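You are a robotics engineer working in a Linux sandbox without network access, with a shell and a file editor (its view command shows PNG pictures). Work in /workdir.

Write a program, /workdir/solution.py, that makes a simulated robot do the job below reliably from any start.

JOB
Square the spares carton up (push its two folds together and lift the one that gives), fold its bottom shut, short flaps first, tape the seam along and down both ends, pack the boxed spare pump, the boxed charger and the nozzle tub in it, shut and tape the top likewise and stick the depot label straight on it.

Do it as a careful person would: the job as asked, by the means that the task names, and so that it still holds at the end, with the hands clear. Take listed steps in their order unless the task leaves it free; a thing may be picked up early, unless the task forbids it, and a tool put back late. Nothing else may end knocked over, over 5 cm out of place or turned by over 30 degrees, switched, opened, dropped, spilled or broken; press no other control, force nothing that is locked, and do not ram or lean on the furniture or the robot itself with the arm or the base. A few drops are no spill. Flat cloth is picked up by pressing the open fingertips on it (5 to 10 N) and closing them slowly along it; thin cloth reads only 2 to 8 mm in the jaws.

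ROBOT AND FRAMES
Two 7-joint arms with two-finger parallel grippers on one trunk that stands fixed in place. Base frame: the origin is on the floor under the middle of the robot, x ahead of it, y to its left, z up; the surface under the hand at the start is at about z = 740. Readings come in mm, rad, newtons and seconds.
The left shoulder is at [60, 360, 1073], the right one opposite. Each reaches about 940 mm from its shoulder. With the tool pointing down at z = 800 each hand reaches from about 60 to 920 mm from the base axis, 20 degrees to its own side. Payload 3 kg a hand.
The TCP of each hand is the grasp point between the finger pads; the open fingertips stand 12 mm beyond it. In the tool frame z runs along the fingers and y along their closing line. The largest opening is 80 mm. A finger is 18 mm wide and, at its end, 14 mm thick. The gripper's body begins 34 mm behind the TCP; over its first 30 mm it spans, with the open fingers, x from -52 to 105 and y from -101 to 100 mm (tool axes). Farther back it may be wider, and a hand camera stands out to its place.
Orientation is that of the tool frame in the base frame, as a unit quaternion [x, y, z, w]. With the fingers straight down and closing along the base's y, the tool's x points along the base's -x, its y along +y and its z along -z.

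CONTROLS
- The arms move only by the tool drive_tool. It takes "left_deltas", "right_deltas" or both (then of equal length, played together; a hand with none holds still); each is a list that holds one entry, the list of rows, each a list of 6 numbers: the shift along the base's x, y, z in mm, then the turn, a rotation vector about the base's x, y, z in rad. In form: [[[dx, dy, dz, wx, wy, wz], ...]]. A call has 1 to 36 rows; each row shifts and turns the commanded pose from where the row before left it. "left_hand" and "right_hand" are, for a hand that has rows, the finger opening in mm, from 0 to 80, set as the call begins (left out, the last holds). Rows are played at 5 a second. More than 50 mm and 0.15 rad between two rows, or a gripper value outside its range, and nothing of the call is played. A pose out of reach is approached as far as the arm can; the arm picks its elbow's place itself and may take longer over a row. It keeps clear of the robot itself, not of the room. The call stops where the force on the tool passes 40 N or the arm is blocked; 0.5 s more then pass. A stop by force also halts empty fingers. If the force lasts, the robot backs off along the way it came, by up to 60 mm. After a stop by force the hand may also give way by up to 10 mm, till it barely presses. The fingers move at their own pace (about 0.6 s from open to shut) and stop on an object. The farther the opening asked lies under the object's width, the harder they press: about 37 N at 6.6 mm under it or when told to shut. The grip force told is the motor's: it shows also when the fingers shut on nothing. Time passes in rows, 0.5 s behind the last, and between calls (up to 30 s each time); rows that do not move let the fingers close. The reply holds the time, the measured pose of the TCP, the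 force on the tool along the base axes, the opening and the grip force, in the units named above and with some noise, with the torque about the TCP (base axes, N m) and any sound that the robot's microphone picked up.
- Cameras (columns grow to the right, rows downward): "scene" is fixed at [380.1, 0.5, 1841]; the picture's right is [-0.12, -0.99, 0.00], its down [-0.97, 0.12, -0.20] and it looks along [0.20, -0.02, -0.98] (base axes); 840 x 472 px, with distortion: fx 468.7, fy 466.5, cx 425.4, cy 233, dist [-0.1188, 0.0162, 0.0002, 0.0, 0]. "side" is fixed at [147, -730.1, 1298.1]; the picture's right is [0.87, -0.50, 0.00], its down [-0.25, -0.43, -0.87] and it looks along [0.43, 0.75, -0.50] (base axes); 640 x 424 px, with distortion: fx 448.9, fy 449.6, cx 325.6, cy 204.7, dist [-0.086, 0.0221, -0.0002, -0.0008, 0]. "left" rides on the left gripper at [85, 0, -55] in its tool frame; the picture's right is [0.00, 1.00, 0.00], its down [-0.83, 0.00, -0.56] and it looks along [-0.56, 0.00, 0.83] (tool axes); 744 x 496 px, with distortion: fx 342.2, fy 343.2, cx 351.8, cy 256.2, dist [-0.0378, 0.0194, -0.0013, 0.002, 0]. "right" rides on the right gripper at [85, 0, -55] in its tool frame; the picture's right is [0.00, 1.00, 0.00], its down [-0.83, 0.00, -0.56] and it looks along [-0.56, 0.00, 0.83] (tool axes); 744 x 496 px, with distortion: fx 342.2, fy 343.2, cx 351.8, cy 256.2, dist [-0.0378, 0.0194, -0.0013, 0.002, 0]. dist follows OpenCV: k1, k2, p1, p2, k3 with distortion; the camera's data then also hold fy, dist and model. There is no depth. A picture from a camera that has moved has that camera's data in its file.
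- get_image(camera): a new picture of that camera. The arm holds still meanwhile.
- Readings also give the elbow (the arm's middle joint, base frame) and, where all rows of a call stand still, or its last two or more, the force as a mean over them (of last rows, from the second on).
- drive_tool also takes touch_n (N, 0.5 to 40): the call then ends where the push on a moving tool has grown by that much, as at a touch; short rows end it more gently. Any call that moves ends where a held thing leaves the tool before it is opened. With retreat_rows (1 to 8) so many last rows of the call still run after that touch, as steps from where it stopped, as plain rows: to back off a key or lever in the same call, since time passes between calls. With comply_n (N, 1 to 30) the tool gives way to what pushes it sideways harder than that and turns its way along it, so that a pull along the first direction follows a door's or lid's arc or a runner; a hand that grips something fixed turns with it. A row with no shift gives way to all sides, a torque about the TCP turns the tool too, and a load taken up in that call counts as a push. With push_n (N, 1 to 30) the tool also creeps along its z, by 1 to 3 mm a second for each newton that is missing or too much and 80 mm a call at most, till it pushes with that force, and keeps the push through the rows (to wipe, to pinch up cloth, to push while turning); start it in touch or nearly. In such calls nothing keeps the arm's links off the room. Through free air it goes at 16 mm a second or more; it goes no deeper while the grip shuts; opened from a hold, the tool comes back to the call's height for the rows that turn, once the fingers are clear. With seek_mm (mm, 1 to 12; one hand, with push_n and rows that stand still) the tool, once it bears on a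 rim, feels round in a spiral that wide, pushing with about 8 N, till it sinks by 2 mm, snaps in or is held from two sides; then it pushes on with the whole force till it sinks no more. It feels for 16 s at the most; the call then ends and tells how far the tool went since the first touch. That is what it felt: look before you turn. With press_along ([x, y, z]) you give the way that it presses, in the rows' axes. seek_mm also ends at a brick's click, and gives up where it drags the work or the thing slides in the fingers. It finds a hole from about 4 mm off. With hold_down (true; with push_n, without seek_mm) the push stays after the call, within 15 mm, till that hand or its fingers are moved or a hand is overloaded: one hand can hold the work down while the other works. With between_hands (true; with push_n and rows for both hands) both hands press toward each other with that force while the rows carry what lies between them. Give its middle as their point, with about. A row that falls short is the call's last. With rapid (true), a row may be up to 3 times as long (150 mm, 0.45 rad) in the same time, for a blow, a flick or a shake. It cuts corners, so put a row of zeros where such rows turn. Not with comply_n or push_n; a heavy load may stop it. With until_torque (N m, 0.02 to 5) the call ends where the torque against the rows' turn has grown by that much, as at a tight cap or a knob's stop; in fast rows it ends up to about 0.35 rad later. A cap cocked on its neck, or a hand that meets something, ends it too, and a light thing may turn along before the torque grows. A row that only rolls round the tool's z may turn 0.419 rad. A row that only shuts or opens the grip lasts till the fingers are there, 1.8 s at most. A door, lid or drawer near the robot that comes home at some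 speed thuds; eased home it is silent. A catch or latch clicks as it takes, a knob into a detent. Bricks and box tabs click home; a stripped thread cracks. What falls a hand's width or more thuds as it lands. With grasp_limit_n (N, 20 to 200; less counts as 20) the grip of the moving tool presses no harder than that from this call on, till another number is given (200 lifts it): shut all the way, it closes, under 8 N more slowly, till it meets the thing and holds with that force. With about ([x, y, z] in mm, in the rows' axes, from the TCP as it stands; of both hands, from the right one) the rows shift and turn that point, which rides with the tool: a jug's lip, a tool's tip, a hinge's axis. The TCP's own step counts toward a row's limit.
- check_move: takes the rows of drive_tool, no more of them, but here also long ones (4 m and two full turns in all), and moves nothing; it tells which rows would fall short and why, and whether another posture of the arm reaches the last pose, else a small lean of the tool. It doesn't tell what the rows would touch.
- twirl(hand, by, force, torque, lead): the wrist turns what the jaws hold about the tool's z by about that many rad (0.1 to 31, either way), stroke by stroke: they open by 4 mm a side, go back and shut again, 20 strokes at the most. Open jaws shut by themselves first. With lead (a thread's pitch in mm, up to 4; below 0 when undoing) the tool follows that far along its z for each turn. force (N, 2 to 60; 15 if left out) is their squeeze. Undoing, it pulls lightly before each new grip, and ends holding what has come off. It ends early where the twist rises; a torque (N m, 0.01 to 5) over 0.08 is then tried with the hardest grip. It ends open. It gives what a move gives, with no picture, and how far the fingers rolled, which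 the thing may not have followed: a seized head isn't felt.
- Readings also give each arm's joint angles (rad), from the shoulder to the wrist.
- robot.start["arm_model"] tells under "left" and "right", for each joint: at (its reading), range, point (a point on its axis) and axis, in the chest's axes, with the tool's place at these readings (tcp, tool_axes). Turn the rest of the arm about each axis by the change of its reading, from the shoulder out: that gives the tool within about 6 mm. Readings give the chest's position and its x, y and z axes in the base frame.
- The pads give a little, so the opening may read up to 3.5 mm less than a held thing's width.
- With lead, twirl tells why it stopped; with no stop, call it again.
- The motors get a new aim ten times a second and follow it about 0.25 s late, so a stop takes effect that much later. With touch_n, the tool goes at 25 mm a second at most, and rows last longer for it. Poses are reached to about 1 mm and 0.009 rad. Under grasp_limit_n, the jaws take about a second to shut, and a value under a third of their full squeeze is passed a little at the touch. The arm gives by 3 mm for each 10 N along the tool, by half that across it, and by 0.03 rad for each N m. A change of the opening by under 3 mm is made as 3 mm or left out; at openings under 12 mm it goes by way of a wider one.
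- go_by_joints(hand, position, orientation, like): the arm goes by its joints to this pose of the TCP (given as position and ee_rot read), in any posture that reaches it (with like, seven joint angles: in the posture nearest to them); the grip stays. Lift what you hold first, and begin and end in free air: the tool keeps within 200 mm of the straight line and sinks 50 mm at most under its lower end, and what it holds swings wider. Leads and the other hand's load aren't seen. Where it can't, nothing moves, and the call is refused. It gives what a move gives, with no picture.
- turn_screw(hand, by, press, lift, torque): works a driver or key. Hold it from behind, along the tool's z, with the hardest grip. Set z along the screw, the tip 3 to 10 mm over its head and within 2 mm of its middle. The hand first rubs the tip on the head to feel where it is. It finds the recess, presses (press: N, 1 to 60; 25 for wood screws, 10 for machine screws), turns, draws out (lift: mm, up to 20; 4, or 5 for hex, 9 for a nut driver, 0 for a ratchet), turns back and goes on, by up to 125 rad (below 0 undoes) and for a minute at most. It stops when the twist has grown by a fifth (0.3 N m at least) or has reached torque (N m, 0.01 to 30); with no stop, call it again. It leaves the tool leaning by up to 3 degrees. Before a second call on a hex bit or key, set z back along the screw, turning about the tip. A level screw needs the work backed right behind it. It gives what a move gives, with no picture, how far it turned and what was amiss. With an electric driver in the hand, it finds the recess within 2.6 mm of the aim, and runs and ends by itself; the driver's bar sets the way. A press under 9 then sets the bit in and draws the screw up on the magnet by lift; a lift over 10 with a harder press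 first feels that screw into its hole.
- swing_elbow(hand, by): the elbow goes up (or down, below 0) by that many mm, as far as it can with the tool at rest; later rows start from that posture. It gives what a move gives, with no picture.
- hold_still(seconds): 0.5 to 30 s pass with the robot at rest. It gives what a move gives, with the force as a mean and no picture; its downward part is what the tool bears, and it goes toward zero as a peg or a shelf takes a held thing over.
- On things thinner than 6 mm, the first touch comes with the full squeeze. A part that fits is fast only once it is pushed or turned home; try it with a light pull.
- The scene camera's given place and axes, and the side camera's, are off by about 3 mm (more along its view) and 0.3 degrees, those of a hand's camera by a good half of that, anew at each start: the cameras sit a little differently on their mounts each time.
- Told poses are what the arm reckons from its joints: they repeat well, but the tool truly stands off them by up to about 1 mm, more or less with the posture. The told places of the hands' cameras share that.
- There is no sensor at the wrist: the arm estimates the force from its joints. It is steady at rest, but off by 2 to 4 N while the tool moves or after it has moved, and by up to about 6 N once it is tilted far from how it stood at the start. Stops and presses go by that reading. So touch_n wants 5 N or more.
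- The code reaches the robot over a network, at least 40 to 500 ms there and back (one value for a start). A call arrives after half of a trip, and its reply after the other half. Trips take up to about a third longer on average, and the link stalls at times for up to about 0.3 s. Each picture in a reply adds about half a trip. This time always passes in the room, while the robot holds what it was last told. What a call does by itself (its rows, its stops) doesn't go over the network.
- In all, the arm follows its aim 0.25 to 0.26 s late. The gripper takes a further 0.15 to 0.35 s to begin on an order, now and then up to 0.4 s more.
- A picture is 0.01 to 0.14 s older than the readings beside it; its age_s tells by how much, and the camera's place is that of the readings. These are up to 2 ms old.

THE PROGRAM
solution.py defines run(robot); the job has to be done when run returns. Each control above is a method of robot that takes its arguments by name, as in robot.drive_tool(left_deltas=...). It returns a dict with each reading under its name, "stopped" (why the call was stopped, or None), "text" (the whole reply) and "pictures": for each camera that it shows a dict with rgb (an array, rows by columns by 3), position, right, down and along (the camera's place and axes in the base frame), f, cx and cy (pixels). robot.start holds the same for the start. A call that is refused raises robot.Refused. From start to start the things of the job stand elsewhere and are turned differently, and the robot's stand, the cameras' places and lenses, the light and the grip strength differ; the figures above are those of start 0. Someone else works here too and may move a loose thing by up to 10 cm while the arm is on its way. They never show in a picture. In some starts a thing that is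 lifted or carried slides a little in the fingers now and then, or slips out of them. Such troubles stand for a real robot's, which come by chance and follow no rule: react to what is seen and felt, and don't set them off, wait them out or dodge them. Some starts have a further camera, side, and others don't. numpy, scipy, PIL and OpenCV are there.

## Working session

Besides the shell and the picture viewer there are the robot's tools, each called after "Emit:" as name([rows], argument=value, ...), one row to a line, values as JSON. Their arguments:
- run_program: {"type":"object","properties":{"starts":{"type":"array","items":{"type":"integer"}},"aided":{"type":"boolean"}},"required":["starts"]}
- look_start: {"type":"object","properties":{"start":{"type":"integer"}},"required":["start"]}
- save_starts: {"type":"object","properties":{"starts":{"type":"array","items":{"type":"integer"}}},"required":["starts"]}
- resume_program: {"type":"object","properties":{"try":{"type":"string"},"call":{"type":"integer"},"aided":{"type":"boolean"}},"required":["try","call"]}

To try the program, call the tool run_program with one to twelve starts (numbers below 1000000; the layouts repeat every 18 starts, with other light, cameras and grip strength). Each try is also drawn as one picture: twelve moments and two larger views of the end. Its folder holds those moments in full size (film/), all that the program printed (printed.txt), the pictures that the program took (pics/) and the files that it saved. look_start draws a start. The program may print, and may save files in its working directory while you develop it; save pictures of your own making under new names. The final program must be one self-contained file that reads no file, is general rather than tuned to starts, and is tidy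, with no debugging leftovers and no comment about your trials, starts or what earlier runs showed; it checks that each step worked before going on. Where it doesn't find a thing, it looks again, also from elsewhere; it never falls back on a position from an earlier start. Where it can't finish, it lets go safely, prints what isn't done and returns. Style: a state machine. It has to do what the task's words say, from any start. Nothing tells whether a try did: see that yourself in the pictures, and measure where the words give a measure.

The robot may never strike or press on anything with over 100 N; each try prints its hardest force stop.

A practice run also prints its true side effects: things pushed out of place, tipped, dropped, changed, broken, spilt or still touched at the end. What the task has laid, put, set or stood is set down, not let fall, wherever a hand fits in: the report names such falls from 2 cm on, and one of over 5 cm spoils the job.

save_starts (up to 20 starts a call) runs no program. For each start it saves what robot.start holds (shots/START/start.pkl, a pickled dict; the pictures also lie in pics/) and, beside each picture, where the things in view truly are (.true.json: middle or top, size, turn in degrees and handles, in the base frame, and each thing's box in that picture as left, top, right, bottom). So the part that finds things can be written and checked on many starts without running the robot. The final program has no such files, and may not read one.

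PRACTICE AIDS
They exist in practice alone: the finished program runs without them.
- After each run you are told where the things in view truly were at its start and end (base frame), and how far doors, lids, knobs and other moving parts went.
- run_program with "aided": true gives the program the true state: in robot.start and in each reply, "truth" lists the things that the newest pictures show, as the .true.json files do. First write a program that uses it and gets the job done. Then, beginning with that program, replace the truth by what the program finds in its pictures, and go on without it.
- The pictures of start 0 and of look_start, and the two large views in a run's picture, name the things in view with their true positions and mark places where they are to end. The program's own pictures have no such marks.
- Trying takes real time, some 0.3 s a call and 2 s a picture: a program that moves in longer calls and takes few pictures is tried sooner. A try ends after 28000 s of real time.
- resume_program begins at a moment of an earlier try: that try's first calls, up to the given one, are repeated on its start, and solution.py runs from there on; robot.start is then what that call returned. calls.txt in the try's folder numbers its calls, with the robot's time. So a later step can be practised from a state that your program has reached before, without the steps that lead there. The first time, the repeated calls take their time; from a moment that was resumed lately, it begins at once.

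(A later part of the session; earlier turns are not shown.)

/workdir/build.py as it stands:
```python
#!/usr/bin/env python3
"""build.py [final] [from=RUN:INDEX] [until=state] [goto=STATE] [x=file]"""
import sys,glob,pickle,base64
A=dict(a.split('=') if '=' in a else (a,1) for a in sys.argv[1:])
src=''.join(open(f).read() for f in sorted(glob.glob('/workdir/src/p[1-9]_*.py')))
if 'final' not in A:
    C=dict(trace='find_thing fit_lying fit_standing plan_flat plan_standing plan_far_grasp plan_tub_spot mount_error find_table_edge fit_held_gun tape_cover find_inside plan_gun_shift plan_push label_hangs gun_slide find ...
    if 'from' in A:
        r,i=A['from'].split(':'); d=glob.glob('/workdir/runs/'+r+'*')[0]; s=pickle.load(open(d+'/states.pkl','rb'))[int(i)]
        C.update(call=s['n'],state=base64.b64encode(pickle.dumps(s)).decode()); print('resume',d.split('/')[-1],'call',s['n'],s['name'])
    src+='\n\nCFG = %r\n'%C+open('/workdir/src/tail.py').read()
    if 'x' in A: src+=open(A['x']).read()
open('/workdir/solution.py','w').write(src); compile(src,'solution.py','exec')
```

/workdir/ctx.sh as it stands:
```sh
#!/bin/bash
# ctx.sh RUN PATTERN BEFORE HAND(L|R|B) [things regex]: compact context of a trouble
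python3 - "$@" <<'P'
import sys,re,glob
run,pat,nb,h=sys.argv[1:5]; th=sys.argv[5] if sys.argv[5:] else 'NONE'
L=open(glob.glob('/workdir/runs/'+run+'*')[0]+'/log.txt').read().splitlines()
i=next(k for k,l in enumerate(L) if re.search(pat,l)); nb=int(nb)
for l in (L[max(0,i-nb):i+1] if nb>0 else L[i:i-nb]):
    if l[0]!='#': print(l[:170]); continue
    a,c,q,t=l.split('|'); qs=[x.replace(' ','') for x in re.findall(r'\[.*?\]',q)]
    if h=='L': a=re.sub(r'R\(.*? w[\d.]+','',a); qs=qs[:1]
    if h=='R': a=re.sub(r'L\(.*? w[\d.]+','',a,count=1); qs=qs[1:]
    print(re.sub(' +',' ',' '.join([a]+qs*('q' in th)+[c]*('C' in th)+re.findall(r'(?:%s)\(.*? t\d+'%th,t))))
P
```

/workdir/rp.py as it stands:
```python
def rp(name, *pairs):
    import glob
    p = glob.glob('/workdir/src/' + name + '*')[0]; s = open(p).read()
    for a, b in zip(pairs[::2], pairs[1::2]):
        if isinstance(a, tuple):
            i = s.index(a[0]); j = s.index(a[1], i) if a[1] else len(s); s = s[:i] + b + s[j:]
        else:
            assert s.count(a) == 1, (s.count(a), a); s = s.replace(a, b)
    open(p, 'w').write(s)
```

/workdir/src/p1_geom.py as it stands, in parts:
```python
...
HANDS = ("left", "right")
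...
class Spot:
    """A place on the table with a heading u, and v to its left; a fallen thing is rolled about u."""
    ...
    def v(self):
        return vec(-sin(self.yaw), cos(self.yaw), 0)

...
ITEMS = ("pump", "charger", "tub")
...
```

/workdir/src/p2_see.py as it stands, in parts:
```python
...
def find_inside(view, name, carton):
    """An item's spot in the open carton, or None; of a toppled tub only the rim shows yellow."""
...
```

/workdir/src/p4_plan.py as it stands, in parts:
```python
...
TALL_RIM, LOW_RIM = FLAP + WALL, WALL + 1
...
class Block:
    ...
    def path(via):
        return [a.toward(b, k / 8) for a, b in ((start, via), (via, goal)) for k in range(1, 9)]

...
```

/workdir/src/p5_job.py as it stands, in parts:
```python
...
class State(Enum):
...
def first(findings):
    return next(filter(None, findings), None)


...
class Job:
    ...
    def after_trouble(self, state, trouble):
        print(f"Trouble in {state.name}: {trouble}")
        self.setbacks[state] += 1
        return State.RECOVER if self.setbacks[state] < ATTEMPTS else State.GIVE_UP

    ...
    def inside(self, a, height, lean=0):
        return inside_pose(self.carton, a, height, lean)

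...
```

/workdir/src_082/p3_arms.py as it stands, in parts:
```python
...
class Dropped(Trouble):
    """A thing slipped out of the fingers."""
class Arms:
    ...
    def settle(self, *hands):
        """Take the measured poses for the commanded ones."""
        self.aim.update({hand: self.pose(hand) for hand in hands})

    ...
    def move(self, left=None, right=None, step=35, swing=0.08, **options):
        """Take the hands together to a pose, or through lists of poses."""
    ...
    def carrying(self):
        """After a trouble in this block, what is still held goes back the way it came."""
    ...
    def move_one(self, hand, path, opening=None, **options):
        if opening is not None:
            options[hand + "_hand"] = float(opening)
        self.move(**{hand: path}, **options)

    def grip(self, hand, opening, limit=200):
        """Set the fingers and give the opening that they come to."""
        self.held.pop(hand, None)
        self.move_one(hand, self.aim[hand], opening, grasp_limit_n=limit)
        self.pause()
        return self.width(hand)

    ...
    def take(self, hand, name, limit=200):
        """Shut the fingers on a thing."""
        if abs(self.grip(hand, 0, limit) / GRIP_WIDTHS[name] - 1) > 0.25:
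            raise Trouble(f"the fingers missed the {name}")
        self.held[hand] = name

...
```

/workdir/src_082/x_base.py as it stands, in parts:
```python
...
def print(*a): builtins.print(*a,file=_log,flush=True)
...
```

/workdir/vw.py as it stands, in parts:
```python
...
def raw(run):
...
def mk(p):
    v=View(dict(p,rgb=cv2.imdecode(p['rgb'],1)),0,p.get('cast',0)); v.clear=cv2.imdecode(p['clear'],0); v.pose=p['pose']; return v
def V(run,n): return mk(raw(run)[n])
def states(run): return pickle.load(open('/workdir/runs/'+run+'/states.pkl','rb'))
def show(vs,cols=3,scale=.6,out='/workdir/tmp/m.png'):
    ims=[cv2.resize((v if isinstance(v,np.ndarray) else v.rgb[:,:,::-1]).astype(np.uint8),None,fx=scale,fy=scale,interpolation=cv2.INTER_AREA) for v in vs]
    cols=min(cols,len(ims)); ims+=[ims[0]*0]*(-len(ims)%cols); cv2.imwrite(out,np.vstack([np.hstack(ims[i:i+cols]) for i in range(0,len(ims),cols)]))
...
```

Emit:
resume_program(try="082_start127", call=218, aided=true)

```text
start 127: the program ran to its end; ended at 591 s after 42 calls; force stops 0; side effects: none; picture: runs/085_start127/film.png
truly, at the start (base frame, mm): spares carton middle [561.0, -194.0, 742.0], turned -91.0 degrees; boxed spare pump middle [461.0, 114.0, 763.0], turned -61.0 degrees; spares carton inside top [516.0, -193.0, 828.0], turned -91.0 degrees; boxed charger middle [592.0, 45.0, 759.0], turned -126.0 degrees; nozzle tub middle [777.0, -110.0, 759.0], turned 144.0 degrees; depot label middle [770.0, 47.0, 815.0], turned -66.0 degrees; spares carton back wall middle [558.0, -363.0, 752.0], turned to 178.0 degrees (shut 90.0, open 0.0); spares carton back bottom flap middle [464.0, -362.0, 752.0], turned to 0.0 degrees (shut 90.0, open 0.0); spares carton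 right wall middle [558.0, -399.0, 745.0], turned to 2.0 degrees (shut 90.0, open 0.0); spares carton right bottom flap middle [468.0, -397.0, 745.0], turned to -0.0 degrees (shut 90.0, open 0.0); spares carton back top flap middle [652.0, -365.0, 752.0], turned to 0.0 degrees (shut 90.0, open 0.0); spares carton front bottom flap middle [467.0, -192.0, 742.0], turned to 0.0 degrees (shut 90.0, open 0.0); spares carton left wall middle [561.0, -159.0, 749.0], turned to 2.0 degrees (shut 90.0, open 0.0); spares carton left bottom flap middle [471.0, -157.0, 749.0], turned to 0.0 degrees (shut 90.0, open 0.0); spares carton right top flap middle [648.0, -400.0, 745.0], turned to -0.0 degrees (shut 90.0, open 0.0); spares carton front top flap middle [654.0, -195.0, 742.0], turned to 0.0 degrees (shut 90.0, open 0.0)
truly, at the end (base frame, mm): spares carton middle [445.0, -218.0, 876.0], turned -67.0 degrees; boxed spare pump middle [461.0, 114.0, 763.0], turned -61.0 degrees; spares carton inside top [525.0, -185.0, 921.0], turned -67.0 degrees; boxed charger middle [592.0, 45.0, 759.0], turned -126.0 degrees; nozzle tub middle [752.0, -109.0, 759.0], turned 144.0 degrees; depot label middle [770.0, 47.0, 815.0], turned -66.0 degrees; red tape gun middle [638.0, -570.0, 769.0], turned 26.0 degrees; spares carton right wall middle [572.0, -298.0, 876.0], turned to 89.6 degrees (shut 90.0, open 0.0); spares carton right bottom flap middle [555.0, -258.0, 923.0], turned to 89.9 degrees (shut 90.0, open 0.0); spares carton right top flap middle [572.0, -298.0, 787.0], turned to -0.0 degrees (shut 90.0, open 0.0); spares carton front bottom flap middle [484.0, -202.0, 927.0], turned to 90.2 degrees (shut 90.0, open 0.0)
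truly, parts that move: spares carton back wall turns from 90 (shut) to 0 (open) degrees: 178 at the start, 90.4 to 178 on the way, 90.4 at the end; spares carton back bottom flap turns from 90 (shut) to 0 (open) degrees: 0 at the start, 0 to 90.2 on the way, 90.2 at the end; spares carton right wall turns from 90 (shut) to 0 (open) degrees: 2 at the start, 2 to 89.6 on the way, 89.6 at the end; spares carton right bottom flap turns from 90 (shut) to 0 (open) degrees: -0 at the start, -0 to 89.9 on the way, 89.9 at the end; spares carton back top flap turns from 90 (shut) to 0 (open) degrees: 0 at the start, 0 to 1.5 on the way, 1.5 at the end; spares carton front bottom flap turns from 90 (shut) to 0 (open) degrees: 0 at the start, 0 to 90.2 on the way, 90.2 at the end; spares carton left wall turns from 90 (shut) to 0 (open) degrees: 2 at the start, 2 to 89.6 on the way, 89.6 at the end; spares carton left bottom flap turns from 90 (shut) to 0 (open) degrees: 0 at the start, 0 to 89.9 on the way, 89.9 at the end
Trouble in RESTORE_GUN: the gun slipped out of the right hand
```

```bash
cd /workdir && ./ctx.sh 085_start127 'plan_gun' -70 R 'q|gun' | grep -v "park\|clear_hands\|raise_hand\|overviews\|sight_standing\|recover:" | cut -c1-170; cat > src/x_a.py <<'EOF'
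def experiment(job):
    job.arms.settle(*HANDS)
    state = State.RECOVER
    while state not in (State.DONE, State.TAKE_GUN):
        try:
            state = getattr(job, state.name.lower())()
        except Trouble as trouble:
            state = job.after_trouble(state, trouble)
EOF
./build.py from=074_start106:15 x=src/x_a.py
```

```text
  >218 plan_gun_shift  G(right (790,-551,766) gap 3 yaw 97) 0.1s
#220 511s hover:3 R(790,-551,1036) f(-1,0,0) w79.9 [-0.33,0.74,0.12,1.06,-0.08,1.34,-1.93] gun(762,-470,769) y96 t0
#221 512s hover:5 R(790,-551,936) f(-1,-1,0) w75.9 [-0.3,0.8,0.07,1.22,-0.06,1.12,-1.94] gun(762,-470,769) y96 t0
  >222 find_thing gun S(763.8,-467.8,96.6) ('(762,-470,769)', 96.0, 0) 0.4s
#223 517s shift_gun:5 R(790,-551,768) f(-1,0,2) w59.9 [-0.6,1.23,0.38,1.02,0.32,1.09,-2.39] gun(762,-470,769) y97 t0
#224 518s handling_gun:3 R(789,-551,769) f(-3,0,6) w23.7 g(37,6,-17) [-0.6,1.23,0.37,1.0,0.32,1.11,-2.38] gun(756,-473,775) y100 t10
#225 520s handling_gun:3 R(789,-551,769) f(-3,0,6) w23.7 g(37,5,-17) [-0.6,1.23,0.37,1.0,0.32,1.11,-2.38] gun(756,-473,775) y100 t10
#226 526s shift_gun:7 R(608,-637,827) f(0,1,1) w12.7 [-0.87,0.62,0.31,1.93,0.69,0.76,-2.14] gun(645,-568,769) y69 t0
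!STOP stopped in row 30 (right hand): the held thing left the tool; the commanded pose is now the measured one
#227 528s handling_gun:8 R(608,-637,827) f(-1,0,0) w59.8 [-0.87,0.62,0.31,1.93,0.7,0.75,-2.14] gun(645,-568,769) y69 t0
#228 529s handling_gun:8 R(608,-637,827) f(-1,1,0) w59.8 [-0.87,0.62,0.31,1.93,0.7,0.75,-2.14] gun(645,-568,769) y69 t0
!TROUBLE restore_gun the gun slipped out of the right hand
== 1 recover call 228 grip 0.0
  >244 find_thing gun S(646.7,-565.4,70.5) ('(645,-568,769)', 69.0, 0) 1.1s
  >249 fit_standing carton S(525.8,-186.8,-67.3) [81.3 85.5 86.2] ('(445,-218,876)', -67.0, 90) 0.3s
== 2 place call 249 grip 0.0
  >249 plan_standing  S(525.8,-186.8,-67.3) 3.2s
== 3 restore_gun call 249 grip 0.0
  >249 plan_gun_shift  G(right (643,-623,766) gap 123 yaw 70) 0.1s
#251 571s hover:3 R(642,-623,1036) f(-1,-1,0) w79.8 [-0.39,0.3,-0.04,1.76,0.01,1.08,-1.66] gun(645,-568,769) y69 t0
#252 572s hover:5 R(643,-624,937) f(-1,0,0) w75.7 [-0.39,0.42,-0.04,1.85,0.02,0.87,-1.67] gun(645,-568,769) y69 t0
  >253 find_thing gun S(646.7,-565.9,69.6) ('(645,-568,769)', 69.0, 0) 0.4s
#254 577s shift_gun:5 R(642,-623,767) f(0,0,1) w59.8 [-0.38,0.74,-0.04,1.83,0.05,0.57,-1.67] gun(645,-568,769) y69 t0
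#255 578s handling_gun:3 R(642,-623,766) f(0,0,1) w22.0 g(6,1,15) [-0.38,0.74,-0.04,1.83,0.05,0.57,-1.67] gun(645,-568,769) y69 t0
#256 580s handling_gun:3 R(642,-623,766) f(0,1,2) w22.0 g(5,2,15) [-0.38,0.74,-0.04,1.83,0.05,0.57,-1.67] gun(644,-568,769) y69 t0
#257 585s shift_gun:7 R(595,-611,770) f(-1,-1,3) w22.0 g(11,2,13) [-0.28,0.64,-0.15,2.03,0.19,0.49,-1.03] gun(638,-570,769) y27 t0
#258 587s handling_gun:8 R(595,-610,770) f(0,1,0) w60.1 [-0.28,0.64,-0.15,2.03,0.19,0.49,-1.03] gun(638,-570,769) y26 t0
#259 589s handling_gun:8 R(594,-610,770) f(-1,1,0) w60.1 [-0.28,0.64,-0.15,2.03,0.19,0.49,-1.03] gun(638,-570,769) y26 t0
#260 591s shift_gun:9 R(594,-611,1016) f(0,0,0) w60.1 [-0.23,0.18,-0.22,1.98,0.04,0.98,-0.93] gun(638,-570,769) y26 t0
== 4 check_tape call 260 grip 0.0
resume 074_start106 call 156 pack
```

Emit:
resume_program(try="080_start106", call=234, aided=true)

```text
start 106: the program ran to its end; ended at 809 s after 141 calls; force stops 0; side effects: none; picture: runs/086_start106/film.png
truly, at the start (base frame, mm): spares carton middle [610.0, -107.0, 742.0], turned -84.0 degrees; boxed spare pump middle [620.0, 175.0, 763.0], turned -1.0 degrees; spares carton inside top [566.0, -111.0, 828.0], turned -84.0 degrees; boxed charger middle [563.0, 286.0, 759.0], turned -125.0 degrees; nozzle tub middle [803.0, -146.0, 759.0], turned 87.0 degrees; depot label middle [767.0, 147.0, 815.0], turned -79.0 degrees; spares carton back bottom flap middle [533.0, -285.0, 752.0], turned to 0.0 degrees (shut 90.0, open 0.0); spares carton back wall middle [627.0, -276.0, 752.0], turned to 178.0 degrees (shut 90.0, open 0.0); spares carton front bottom flap middle [517.0, -116.0, 742.0], turned to 0.0 degrees (shut 90.0, open 0.0); spares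 carton left bottom flap middle [517.0, -81.0, 749.0], turned to 0.0 degrees (shut 90.0, open 0.0); spares carton left wall middle [606.0, -72.0, 749.0], turned to 2.0 degrees (shut 90.0, open 0.0); spares carton back top flap middle [720.0, -266.0, 752.0], turned to 0.0 degrees (shut 90.0, open 0.0); label feeder middle [793.0, 152.0, 777.0], turned -79.0 degrees; spares carton front top flap middle [703.0, -97.0, 742.0], turned to 0.0 degrees (shut 90.0, open 0.0); spares carton left top flap middle [696.0, -63.0, 749.0], turned to 0.0 degrees (shut 90.0, open 0.0); red tape gun middle [691.0, -466.0, 769.0], turned -12.0 degrees
truly, at the end (base frame, mm): spares carton middle [640.0, -139.0, 792.0], turned -68.0 degrees; boxed spare pump middle [611.0, -252.0, 770.0], turned 22.0 degrees; spares carton inside top [559.0, -171.0, 748.0], turned -68.0 degrees; boxed charger middle [538.0, -81.0, 766.0], turned -154.0 degrees; nozzle tub middle [576.0, -166.0, 767.0], turned 26.0 degrees; depot label middle [767.0, 147.0, 815.0], turned -79.0 degrees; spares carton left top flap middle [530.0, -98.0, 841.0], turned to 87.2 degrees (shut 90.0, open 0.0); spares carton right top flap middle [589.0, -244.0, 841.0], turned to 87.3 degrees (shut 90.0, open 0.0); spares carton left wall middle [514.0, -58.0, 792.0], turned to 89.9 degrees (shut 90.0, open 0.0); spares carton right wall middle [605.0, -284.0, 792.0], turned to 89.9 degrees (shut 90.0, open 0.0); red tape gun middle [694.0, -465.0, 769.0], turned -12.0 degrees; spares carton front top flap middle [611.0, -150.0, 873.0], turned to 45.8 degrees (shut 90.0, open 0.0); spares carton back top flap middle [509.0, -192.0, 871.0], turned to 49.2 degrees (shut 90.0, open 0.0); spares carton left bottom flap middle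 [530.0, -98.0, 745.0], turned to 89.7 degrees (shut 90.0, open 0.0); spares carton right bottom flap middle [589.0, -244.0, 745.0], turned to 89.7 degrees (shut 90.0, open 0.0); spares carton back wall middle [479.0, -204.0, 792.0], turned to 90.1 degrees (shut 90.0, open 0.0)
truly, parts that move: spares carton back bottom flap turns from 90 (shut) to 0 (open) degrees: 0 at the start, -2.5 to 90.3 on the way, 90 at the end; spares carton back wall turns from 90 (shut) to 0 (open) degrees: 178 at the start, 49.8 to 178 on the way, 90.1 at the end; spares carton front bottom flap turns from 90 (shut) to 0 (open) degrees: 0 at the start, 0 to 90.3 on the way, 90 at the end; spares carton left bottom flap turns from 90 (shut) to 0 (open) degrees: 0 at the start, 0 to 100.8 on the way, 89.7 at the end; spares carton left wall turns from 90 (shut) to 0 (open) degrees: 2 at the start, 2 to 130.2 on the way, 89.9 at the end; spares carton back top flap turns from 90 (shut) to 0 (open) degrees: 0 at the start, -0.6 to 90.3 on the way, 49.2 at the end; spares carton front top flap turns from 90 (shut) to 0 (open) degrees: 0 at the start, -4.5 to 90.3 on the way, 45.8 at the end; spares carton left top flap turns from 90 (shut) to 0 (open) degrees: 0 at the start, 0 to 100.3 on the way, 87.2 at the end
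```

```bash
cd /workdir && cat > tmp/y6.py <<'EOF'
import sys; sys.path.insert(0,'/workdir')
from vw import *
import re,vw
_b=vw.find_blob
def fb(*a):
    global sc; r=_b(*a); sc=r[1]; return r
vw.find_blob=fb
no,yes=[],[]
for run in sorted(sum((glob.glob('runs/%s*'%k) for k in ('071','073','074','082','086')),[])):
    run=run[5:]; R=raw(run); S=states(run)
    for l in open('runs/'+run+'/log.txt'):
        m=re.match(r"  >(\d+) find_inside",l)
        if m:
            n=int(m[1]); s=[s for s in S if s['n']<n][-1]; j=s['job']; nm=first(i for i in ITEMS if i in j['things'])
            find_inside(mk(R[n]),'tub',Spot(*j['carton'][1:]))
            (yes if nm=='tub' and 'stow' in R[n]['where'] else no).append((round(sc,2),run,n))
print(len(no),sorted(no)[-5:]); print(len(yes),sorted(yes)[:3],[y for y in yes if '086' in y[1]])
EOF
python3 tmp/y6.py
```

```text
97 [(0.0, '082_start134', 174), (0.0, '082_start134', 203), (0.0, '086_start106', 202), (0.0, '086_start106', 236), (0.69, '071_start58', 247)]
43 [(0.6, '074_start111', 250), (0.63, '071_start59', 300), (0.63, '071_start64', 332)] [(0.94, '086_start106', 265)]
```

```bash
cd /workdir && grep -B2 -A1 "^  >247 find_inside" runs/071_start58/log.txt | cut -c1-60,200-330; grep "^  >247" runs/071_start58/log.txt; python3 - <<'EOF'
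from vw import *
R=raw('071_start58'); print(R[247]['where']); v=mk(R[247]); w=V('086_start106',265)
show([v,np.dstack([v.yellow]*3)*255,w],3,0.6)
EOF
```

```text
#245 550s park:1 L(494,449,1134) f(0,0,-2) w80.0 R(520,-516, 1.81, 0.81, 2.01, 0.62] | pump(507,-347,770) y-175 t0 charger(475,-167,766) y-167 t0 tub(492,-259,763) y161 t0 label(653,165,815) 
#246 552s repack:4 L(494,449,1134) f(0,-1,-2) w80.0 R(495,-216, 0.08, 2.37, 0.02, 1.07, 0.04] | pump(507,-347,770) y-175 t0 charger(475,-167,766) y-167 t0 tub(492,-259,763) y161 t0 label(653,
  >247 find_inside carton None ('(564,-246,792)', -81.0, 90)
#248 555s overviews:4 L(639,129,1164) f(1,-1,0) w80.0 R(495,16, 0.07, 2.37, 0.02, 1.07, 0.04] | pump(507,-347,770) y-175 t0 charger(475,-167,766) y-167 t0 tub(492,-259,763) y161 t0 label(653,
  >247 find_inside carton None ('(564,-246,792)', -81.0, 90) 0.0s
repack:5
```

View /workdir/tmp/m.png

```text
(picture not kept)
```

```bash
cd /workdir && cat > src/x_a.py <<'EOF'
def experiment(job):
    done, real = set(), job.set_down
    def set_down(hand, name):
        if name in done: return real(hand, name)
        done.add(name)
        job.arms.move_one(hand, job.inside(5, 170), step=15)
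        job.arms.grip(hand, 80)
        raise Dropped("test drop of the " + name)
    job.__class__.set_down = lambda s, h, n: set_down(h, n)
    state = State.PACK
    while state not in (State.DONE, State.FOLD):
        try:
            state = getattr(job, state.name.lower())()
        except Trouble as trouble:
            state = job.after_trouble(state, trouble)
EOF
./build.py from=082_start134:15 x=src/x_a.py
```

```text
resume 082_start134 call 150 pack
```

Emit:
resume_program(try="082_start134", call=150, aided=true)

```text
start 134: the program ran to its end; ended at 685 s after 171 calls; force stops 0; side effects: sc nozzles was dropped, not set down; nozzle tub was let fall 13 cm into its place; picture: runs/087_start134/film.png
truly, at the start (base frame, mm): spares carton middle [576.0, -133.0, 742.0], turned -76.0 degrees; boxed spare pump middle [502.0, 95.0, 763.0], turned 134.0 degrees; spares carton inside top [533.0, -144.0, 828.0], turned -76.0 degrees; boxed charger middle [686.0, 117.0, 759.0], turned 119.0 degrees; nozzle tub middle [784.0, -77.0, 759.0], turned -27.0 degrees; depot label middle [828.0, 88.0, 815.0], turned -90.0 degrees; spares carton back bottom flap middle [527.0, -321.0, 752.0], turned to 0.0 degrees (shut 90.0, open 0.0); spares carton right bottom flap middle [540.0, -354.0, 745.0], turned to -0.0 degrees (shut 90.0, open 0.0); spares carton front bottom flap middle [485.0, -157.0, 742.0], turned to 0.0 degrees (shut 90.0, open 0.0); spares carton left bottom flap middle [480.0, -122.0, 749.0], turned to 0.0 degrees (shut 90.0, open 0.0); spares carton back wall middle [618.0, -298.0, 752.0], turned to 178.0 degrees (shut 90.0, open 0.0); spares carton right wall middle [627.0, -332.0, 745.0], turned to 2.0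 degrees (shut 90.0, open 0.0); spares carton left wall middle [567.0, -99.0, 749.0], turned to 2.0 degrees (shut 90.0, open 0.0); label feeder middle [854.0, 88.0, 777.0], turned -90.0 degrees; spares carton back top flap middle [709.0, -275.0, 752.0], turned to 0.0 degrees (shut 90.0, open 0.0); spares carton front top flap middle [667.0, -110.0, 742.0], turned to 0.0 degrees (shut 90.0, open 0.0)
truly, at the end (base frame, mm): spares carton middle [642.0, -169.0, 792.0], turned -69.0 degrees; boxed spare pump middle [609.0, -279.0, 771.0], turned -162.0 degrees; spares carton inside top [561.0, -200.0, 748.0], turned -69.0 degrees; boxed charger middle [551.0, -106.0, 767.0], turned -154.0 degrees; nozzle tub middle [577.0, -196.0, 763.0], turned -146.0 degrees; depot label middle [828.0, 88.0, 815.0], turned -90.0 degrees; spares carton left top flap middle [518.0, -87.0, 883.0], turned to 0.0 degrees (shut 90.0, open 0.0); spares carton right top flap middle [606.0, -314.0, 883.0], turned to -0.0 degrees (shut 90.0, open 0.0); spares carton left wall middle [518.0, -87.0, 793.0], turned to 89.5 degrees (shut 90.0, open 0.0); spares carton right wall middle [605.0, -314.0, 793.0], turned to 89.5 degrees (shut 90.0, open 0.0); red tape gun middle [670.0, -562.0, 769.0], turned 5.0 degrees; spares carton back top flap middle [482.0, -232.0, 887.0], turned to 1.2 degrees (shut 90.0, open 0.0); spares carton front top flap middle [643.0, -169.0, 886.0], turned to 0.5 degrees (shut 90.0, open 0.0); spares carton left bottom flap middle [533.0, -127.0, 746.0], turned to 89.7 degrees (shut 90.0, open 0.0); spares carton right bottom flap middle [589.0, -274.0, 746.0], turned to 89.7 degrees (shut 90.0, open 0.0); spares carton back wall middle [481.0, -233.0, 794.0], turned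 to 90.5 degrees (shut 90.0, open 0.0)
truly, parts that move: spares carton back bottom flap turns from 90 (shut) to 0 (open) degrees: 0 at the start, -2.9 to 90.3 on the way, 89.6 at the end; spares carton right bottom flap turns from 90 (shut) to 0 (open) degrees: -0 at the start, -0 to 101 on the way, 89.7 at the end; spares carton front bottom flap turns from 90 (shut) to 0 (open) degrees: 0 at the start, 0 to 90.3 on the way, 89.6 at the end; spares carton left bottom flap turns from 90 (shut) to 0 (open) degrees: 0 at the start, 0 to 101.7 on the way, 89.7 at the end; spares carton back wall turns from 90 (shut) to 0 (open) degrees: 178 at the start, 50.6 to 178 on the way, 90.5 at the end; spares carton right wall turns from 90 (shut) to 0 (open) degrees: 2 at the start, 2 to 129.4 on the way, 89.5 at the end; spares carton left wall turns from 90 (shut) to 0 (open) degrees: 2 at the start, 2 to 129.4 on the way, 89.5 at the end; spares carton back top flap turns from 90 (shut) to 0 (open) degrees: 0 at the start, 0 to 4.2 on the way, 1.2 at the end
Trouble in PACK: test drop of the pump
Trouble in PACK: test drop of the charger
Trouble in PACK: test drop of the tub
```

```bash
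cd /workdir && ./ctx.sh 087_start134 'TROUBLE pack test drop of the tub' -45 R 'tub' | grep -v "park\|clear_hands\|raise_hand\|overviews\|sight_standing\|recover:" | cut -c1-150
```

```text
!TROUBLE pack test drop of the tub
== 9 recover call 282 grip 0.1
  >299 fit_standing carton S(561.7,-200.7,-68.8) [-2.   2.3  1.2] ('(642,-169,792)', -69.0, 90) 0.3s
== 10 repack call 299 grip 0.0
#301 654s hover:2 R(578,-195,1017) f(0,-2,-1) w80.0 tub(579,-201,763) y-146 t0
  >302 find_inside carton S(580.1,-201.2,11.2) ('(642,-169,792)', -69.0, 90) 0.0s
#304 656s hover:2 R(578,-195,1017) f(0,-1,-1) w80.0 tub(579,-201,763) y-146 t0
#305 660s repack:20 R(580,-202,803) f(-1,-1,0) w80.0 tub(579,-201,763) y-146 t0
#306 662s repack:21 R(581,-199,782) f(-2,2,7) w79.2 tub(579,-201,763) y-146 t0
#307 665s repack:22 R(580,-201,778) f(1,-1,0) w47.6 tub(579,-202,763) y-146 t0
#308 666s repack:22 R(580,-201,778) f(1,-1,0) w47.6 tub(579,-202,763) y-146 t0
#309 667s set_down:4 R(577,-195,801) f(0,-1,0) w47.6 tub(576,-195,786) y-146 t0
#310 668s set_down:5 R(577,-195,788) f(-1,-1,-1) w47.6 tub(576,-195,773) y-146 t0
#311 670s set_down:6 R(578,-195,778) f(-1,-1,0) w47.6 tub(577,-196,763) y-146 t0
#312 671s stow:5 R(578,-195,778) f(-1,-1,0) w62.8 tub(577,-196,763) y-146 t0
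#313 672s stow:5 R(578,-195,778) f(-1,-1,0) w62.8 tub(577,-196,763) y-146 t0
#314 674s stow:6 R(577,-195,810) f(-1,-1,0) w62.8 tub(577,-196,763) y-146 t0
#315 677s stow:13 R(577,-194,987) f(0,-2,-2) w75.7 tub(577,-196,763) y-146 t0
  >316 find_inside carton S(576.7,-196.3,-33.8) ('(642,-169,792)', -69.0, 90) 0.0s
  >321 fit_standing carton S(561.4,-201.0,-68.8) [-2.   2.3  1.2] ('(642,-169,792)', -69.0, 90) 0.3s
== 11 place call 321 grip 0.2
  >321 plan_standing  S(561.4,-201.0,-68.8) 1.8s
```

```bash
cd /workdir && python3 - <<'EOF'
from rp import rp
rp('p5','''        arms.take("right", name, limit=20)
        self.set_down("right", name)
''','''        arms.take("right", name, limit=20)
        with arms.carrying():
            arms.move(right=[inside(0, height + 25), inside(0, height + LOW_RIM)], step=10)
            self.set_down("right", name)
''','if it is there, stow it properly.','if it is there, lift it out and stow it anew.')
EOF
./build.py && python3 mock.py 4 && ./build.py from=087_start134:10 until=fold
```

```text
['299:0', '452:7', '402:12x', '405:4']
resume 087_start134 call 299 repack
```

Emit:
resume_program(try="087_start134", call=299, aided=true)

```text
start 134: the program ran to its end; ended at 689 s after 23 calls; force stops 0; side effects: sc nozzles was dropped, not set down; nozzle tub was let fall 12 cm into its place; picture: runs/088_start134/film.png
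truly, at the start (base frame, mm): spares carton middle [576.0, -133.0, 742.0], turned -76.0 degrees; boxed spare pump middle [502.0, 95.0, 763.0], turned 134.0 degrees; spares carton inside top [533.0, -144.0, 828.0], turned -76.0 degrees; boxed charger middle [686.0, 117.0, 759.0], turned 119.0 degrees; nozzle tub middle [784.0, -77.0, 759.0], turned -27.0 degrees; depot label middle [828.0, 88.0, 815.0], turned -90.0 degrees; spares carton back bottom flap middle [527.0, -321.0, 752.0], turned to 0.0 degrees (shut 90.0, open 0.0); spares carton right bottom flap middle [540.0, -354.0, 745.0], turned to -0.0 degrees (shut 90.0, open 0.0); spares carton front bottom flap middle [485.0, -157.0, 742.0], turned to 0.0 degrees (shut 90.0, open 0.0); spares carton left bottom flap middle [480.0, -122.0, 749.0], turned to 0.0 degrees (shut 90.0, open 0.0); spares carton back wall middle [618.0, -298.0, 752.0], turned to 178.0 degrees (shut 90.0, open 0.0); spares carton right wall middle [627.0, -332.0, 745.0], turned to 2.0 degrees (shut 90.0, open 0.0); spares carton left wall middle [567.0, -99.0, 749.0], turned to 2.0 degrees (shut 90.0, open 0.0); label feeder middle [854.0, 88.0, 777.0], turned -90.0 degrees; spares carton back top flap middle [709.0, -275.0, 752.0], turned to 0.0 degrees (shut 90.0, open 0.0); spares carton front top flap middle [667.0, -110.0, 742.0], turned to 0.0 degrees (shut 90.0, open 0.0)
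truly, at the end (base frame, mm): spares carton middle [639.0, -171.0, 792.0], turned -69.0 degrees; boxed spare pump middle [601.0, -283.0, 770.0], turned -163.0 degrees; spares carton inside top [558.0, -203.0, 748.0], turned -69.0 degrees; boxed charger middle [549.0, -108.0, 766.0], turned -154.0 degrees; nozzle tub middle [577.0, -195.0, 762.0], turned -146.0 degrees; depot label middle [828.0, 88.0, 815.0], turned -90.0 degrees; spares carton right top flap middle [603.0, -317.0, 883.0], turned to -0.0 degrees (shut 90.0, open 0.0); spares carton left top flap middle [515.0, -90.0, 883.0], turned to 0.0 degrees (shut 90.0, open 0.0); spares carton right wall middle [603.0, -317.0, 793.0], turned to 89.5 degrees (shut 90.0, open 0.0); spares carton left wall middle [514.0, -90.0, 793.0], turned to 89.5 degrees (shut 90.0, open 0.0); red tape gun middle [670.0, -562.0, 769.0], turned 5.0 degrees; spares carton back top flap middle [479.0, -235.0, 887.0], turned to 1.2 degrees (shut 90.0, open 0.0); spares carton front top flap middle [641.0, -171.0, 886.0], turned to -1.5 degrees (shut 90.0, open 0.0); spares carton right bottom flap middle [587.0, -277.0, 746.0], turned to 89.7 degrees (shut 90.0, open 0.0); spares carton left bottom flap middle [530.0, -130.0, 746.0], turned to 89.7 degrees (shut 90.0, open 0.0); spares carton back wall middle [478.0, -236.0, 793.0], turned to 90.5 degrees (shut 90.0, open 0.0)
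truly, parts that move: spares carton back bottom flap turns from 90 (shut) to 0 (open) degrees: 0 at the start, 0 to 90.2 on the way, 89.8 at the end; spares carton right bottom flap turns from 90 (shut) to 0 (open) degrees: -0 at the start, -0 to 89.9 on the way, 89.7 at the end; spares carton front bottom flap turns from 90 (shut) to 0 (open) degrees: 0 at the start, 0 to 90.2 on the way, 89.8 at the end; spares carton left bottom flap turns from 90 (shut) to 0 (open) degrees: 0 at the start, 0 to 89.9 on the way, 89.7 at the end; spares carton back wall turns from 90 (shut) to 0 (open) degrees: 178 at the start, 90.5 to 178 on the way, 90.5 at the end; spares carton right wall turns from 90 (shut) to 0 (open) degrees: 2 at the start, 2 to 89.5 on the way, 89.5 at the end; spares carton left wall turns from 90 (shut) to 0 (open) degrees: 2 at the start, 2 to 89.5 on the way, 89.5 at the end; spares carton back top flap turns from 90 (shut) to 0 (open) degrees: 0 at the start, 0 to 1.3 on the way, 1.2 at the end
```

```bash
cd /workdir && ./build.py final && python3 mock.py 4; grep -n -i -E "truth|open\(|pickle|imwrite|debug" solution.py; wc solution.py; diff <(cat solution_081.py) solution.py | head -200
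```

```text
['299:0', '452:7', '402:12x', '405:4']
 2035 10621 91146 solution.py
73a74,80
> def levelled(pose):
>     """The pose with the fingers' closing line turned level."""
>     line = unit(pose[1][:, 1] * (1, 1, 0))
>     x, _, z = (axis - line * (axis @ line) for axis in pose[1].T)
>     return pose[0], frame(z, x)
> 
> 
478a486,499
> def find_toppled_tub(views, middle, span):
>     """The tub on its side: a yellow rim next to a grey body, with the green table around them."""
>     radius, half = BOXES["tub"][0] / 2, BOXES["tub"][2] / 2
>     rims, bodies, grounds = zip(*[(view.yellow, view.grey, view.green) for view in views])
>     patches = [(rims, 4, 24, 15), (bodies, 20, 24, -4)] + [(grounds, 20, 8, 0, b) for b in (-52, 52)]
>     spot, score = find_blob(views, 2 * radius - 3, patches, middle, span + 80, range(0, 360, 15), 2)
>     if score < 0.85:
>         return None
>     shape = drum(radius, 0, radius, (-half, half))[:, ::-1]
>     return Spot(*fit_outline(views, [~ground for ground in grounds],
>                              lambda *place: [Spot(*place).to_room(shape)],
>                              (spot.x, spot.y, spot.yaw), (3, 3, 6)), roll=90)
> 
> 
521c542
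<         return find_tub(views, middle, span)
---
>         return find_tub(views, middle, span) or find_toppled_tub(views, middle, span)
579c600
<     """An item's spot in the open carton, or None."""
---
>     """An item's spot in the open carton, or None; of a toppled tub only the rim shows yellow."""
585,587c606,611
<     spot, score = find_blob([view], height + 7, [([mask], length - 4, width - 4)], carton, 170,
<                             carton.yaw + np.arange(0, 180, 5), 2)
<     return spot if score > 0.15 else None
---
>     for breadth in [width - 4] + [6] * (name == "tub"):
>         spot, score = find_blob([view], height + 7, [([mask], length - 4, breadth)], carton, 170,
>                                 carton.yaw + np.arange(0, 180, 5), 2)
>         if score > 0.15:
>             return spot
>     return None
1055,1056c1079,1080
<     yaws, alongs, rolls = (((spot.yaw, spot.yaw + 180), (0, 8, 16, -6), (0, -12, 12))
<                            if name != "tub" else (range(0, 360, 20), (0,), (0,)))
---
>     yaws, alongs, rolls = (((0, 180), (0, 8, 16, -6), (0, -12, 12)) if name != "tub"
>                            else (range(0, 360, spot.roll or 20), (0,), (0,)))
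1059c1083
<         heading = replace(spot, yaw=wrap(yaw - easy) + easy)
---
>         heading = replace(spot, yaw=wrap(spot.yaw + yaw - easy) + easy)
1094c1118
<     for flip, pitch, along in product((0, 180), (0, -17, 17, -35, 35), (-56, -85)):
---
>     for flip, pitch, along, lean in product((0, 180), (0, -17, 17, -35, 35), (-56, -85), (0, -15, 15)):
1096,1098c1120,1124
<         pose = spot.at(along, -15.5 * cos(spot.roll), 26), downward(yaw, pitch)
<         gap = min(leeway(blocks, "right", end, 60) for end in (pose, carried(pose, spot, goal)))
<         cost = crowding([gap], 20) + crowding([-abs(yaw - easy)], -80) + abs(pitch) / 2 - along
---
>         pose = spot.at(along, -15.5 * cos(spot.roll), 26), turn(spot.u, lean) @ downward(yaw, pitch)
>         gap = min(leeway(blocks, "right", end, 60)
>                   for end in (pose, carried(levelled(pose), spot, goal)))
>         cost = (crowding([gap], 20) + crowding([-abs(yaw - easy)], -80)
>                 + abs(pitch) / 2 - along + 14 * abs(lean))
1423c1449
<             self.things["tub"] = find_tub([arms.look(hand)], goal, 200) or goal
---
>             self.things["tub"] = find_thing("tub", [arms.look(hand)], goal, 200) or goal
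1734a1761,1765
>         def hover(grasp):
>             upright = grasp.pose[0], downward(grasp.yaw)
>             short = max(10 - spare_reach("right", shifted(upright, UP * 270)), 0)
>             self.hover(replace(grasp, pose=shifted(upright, -AHEAD * short)), 170)
> 
1736,1737c1767
<             grasp = self.approach("gun", lambda spot: plan_gun_shift(spot, goal_for(spot), blocks),
<                                   lambda grasp: self.hover(grasp, 170))
---
>             grasp = self.approach("gun", lambda spot: plan_gun_shift(spot, goal_for(spot), blocks), hover)
1761c1791,1792
<         way = [carried(pose, spot, end) for end in (spot, replace(goal, yaw=spot.yaw), goal)]
---
>         way = [pose] + [carried(levelled(pose), spot, end)
>                         for end in (replace(goal, yaw=spot.yaw), goal)]
1848c1879
<         arms.move_one(hand, grasp.pose, step=5, touch_n=12)
---
>         arms.move_one(hand, grasp.pose, step=2, touch_n=12)
1906c1937
<         """Look for a lost item in the carton first; if it is there, stow it properly."""
---
>         """Look for a lost item in the carton first; if it is there, lift it out and stow it anew."""
1928c1959,1961
<         self.set_down("right", name)
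---
>         with arms.carrying():
>             arms.move(right=[inside(0, height + 25), inside(0, height + LOW_RIM)], step=10)
>             self.set_down("right", name)
```

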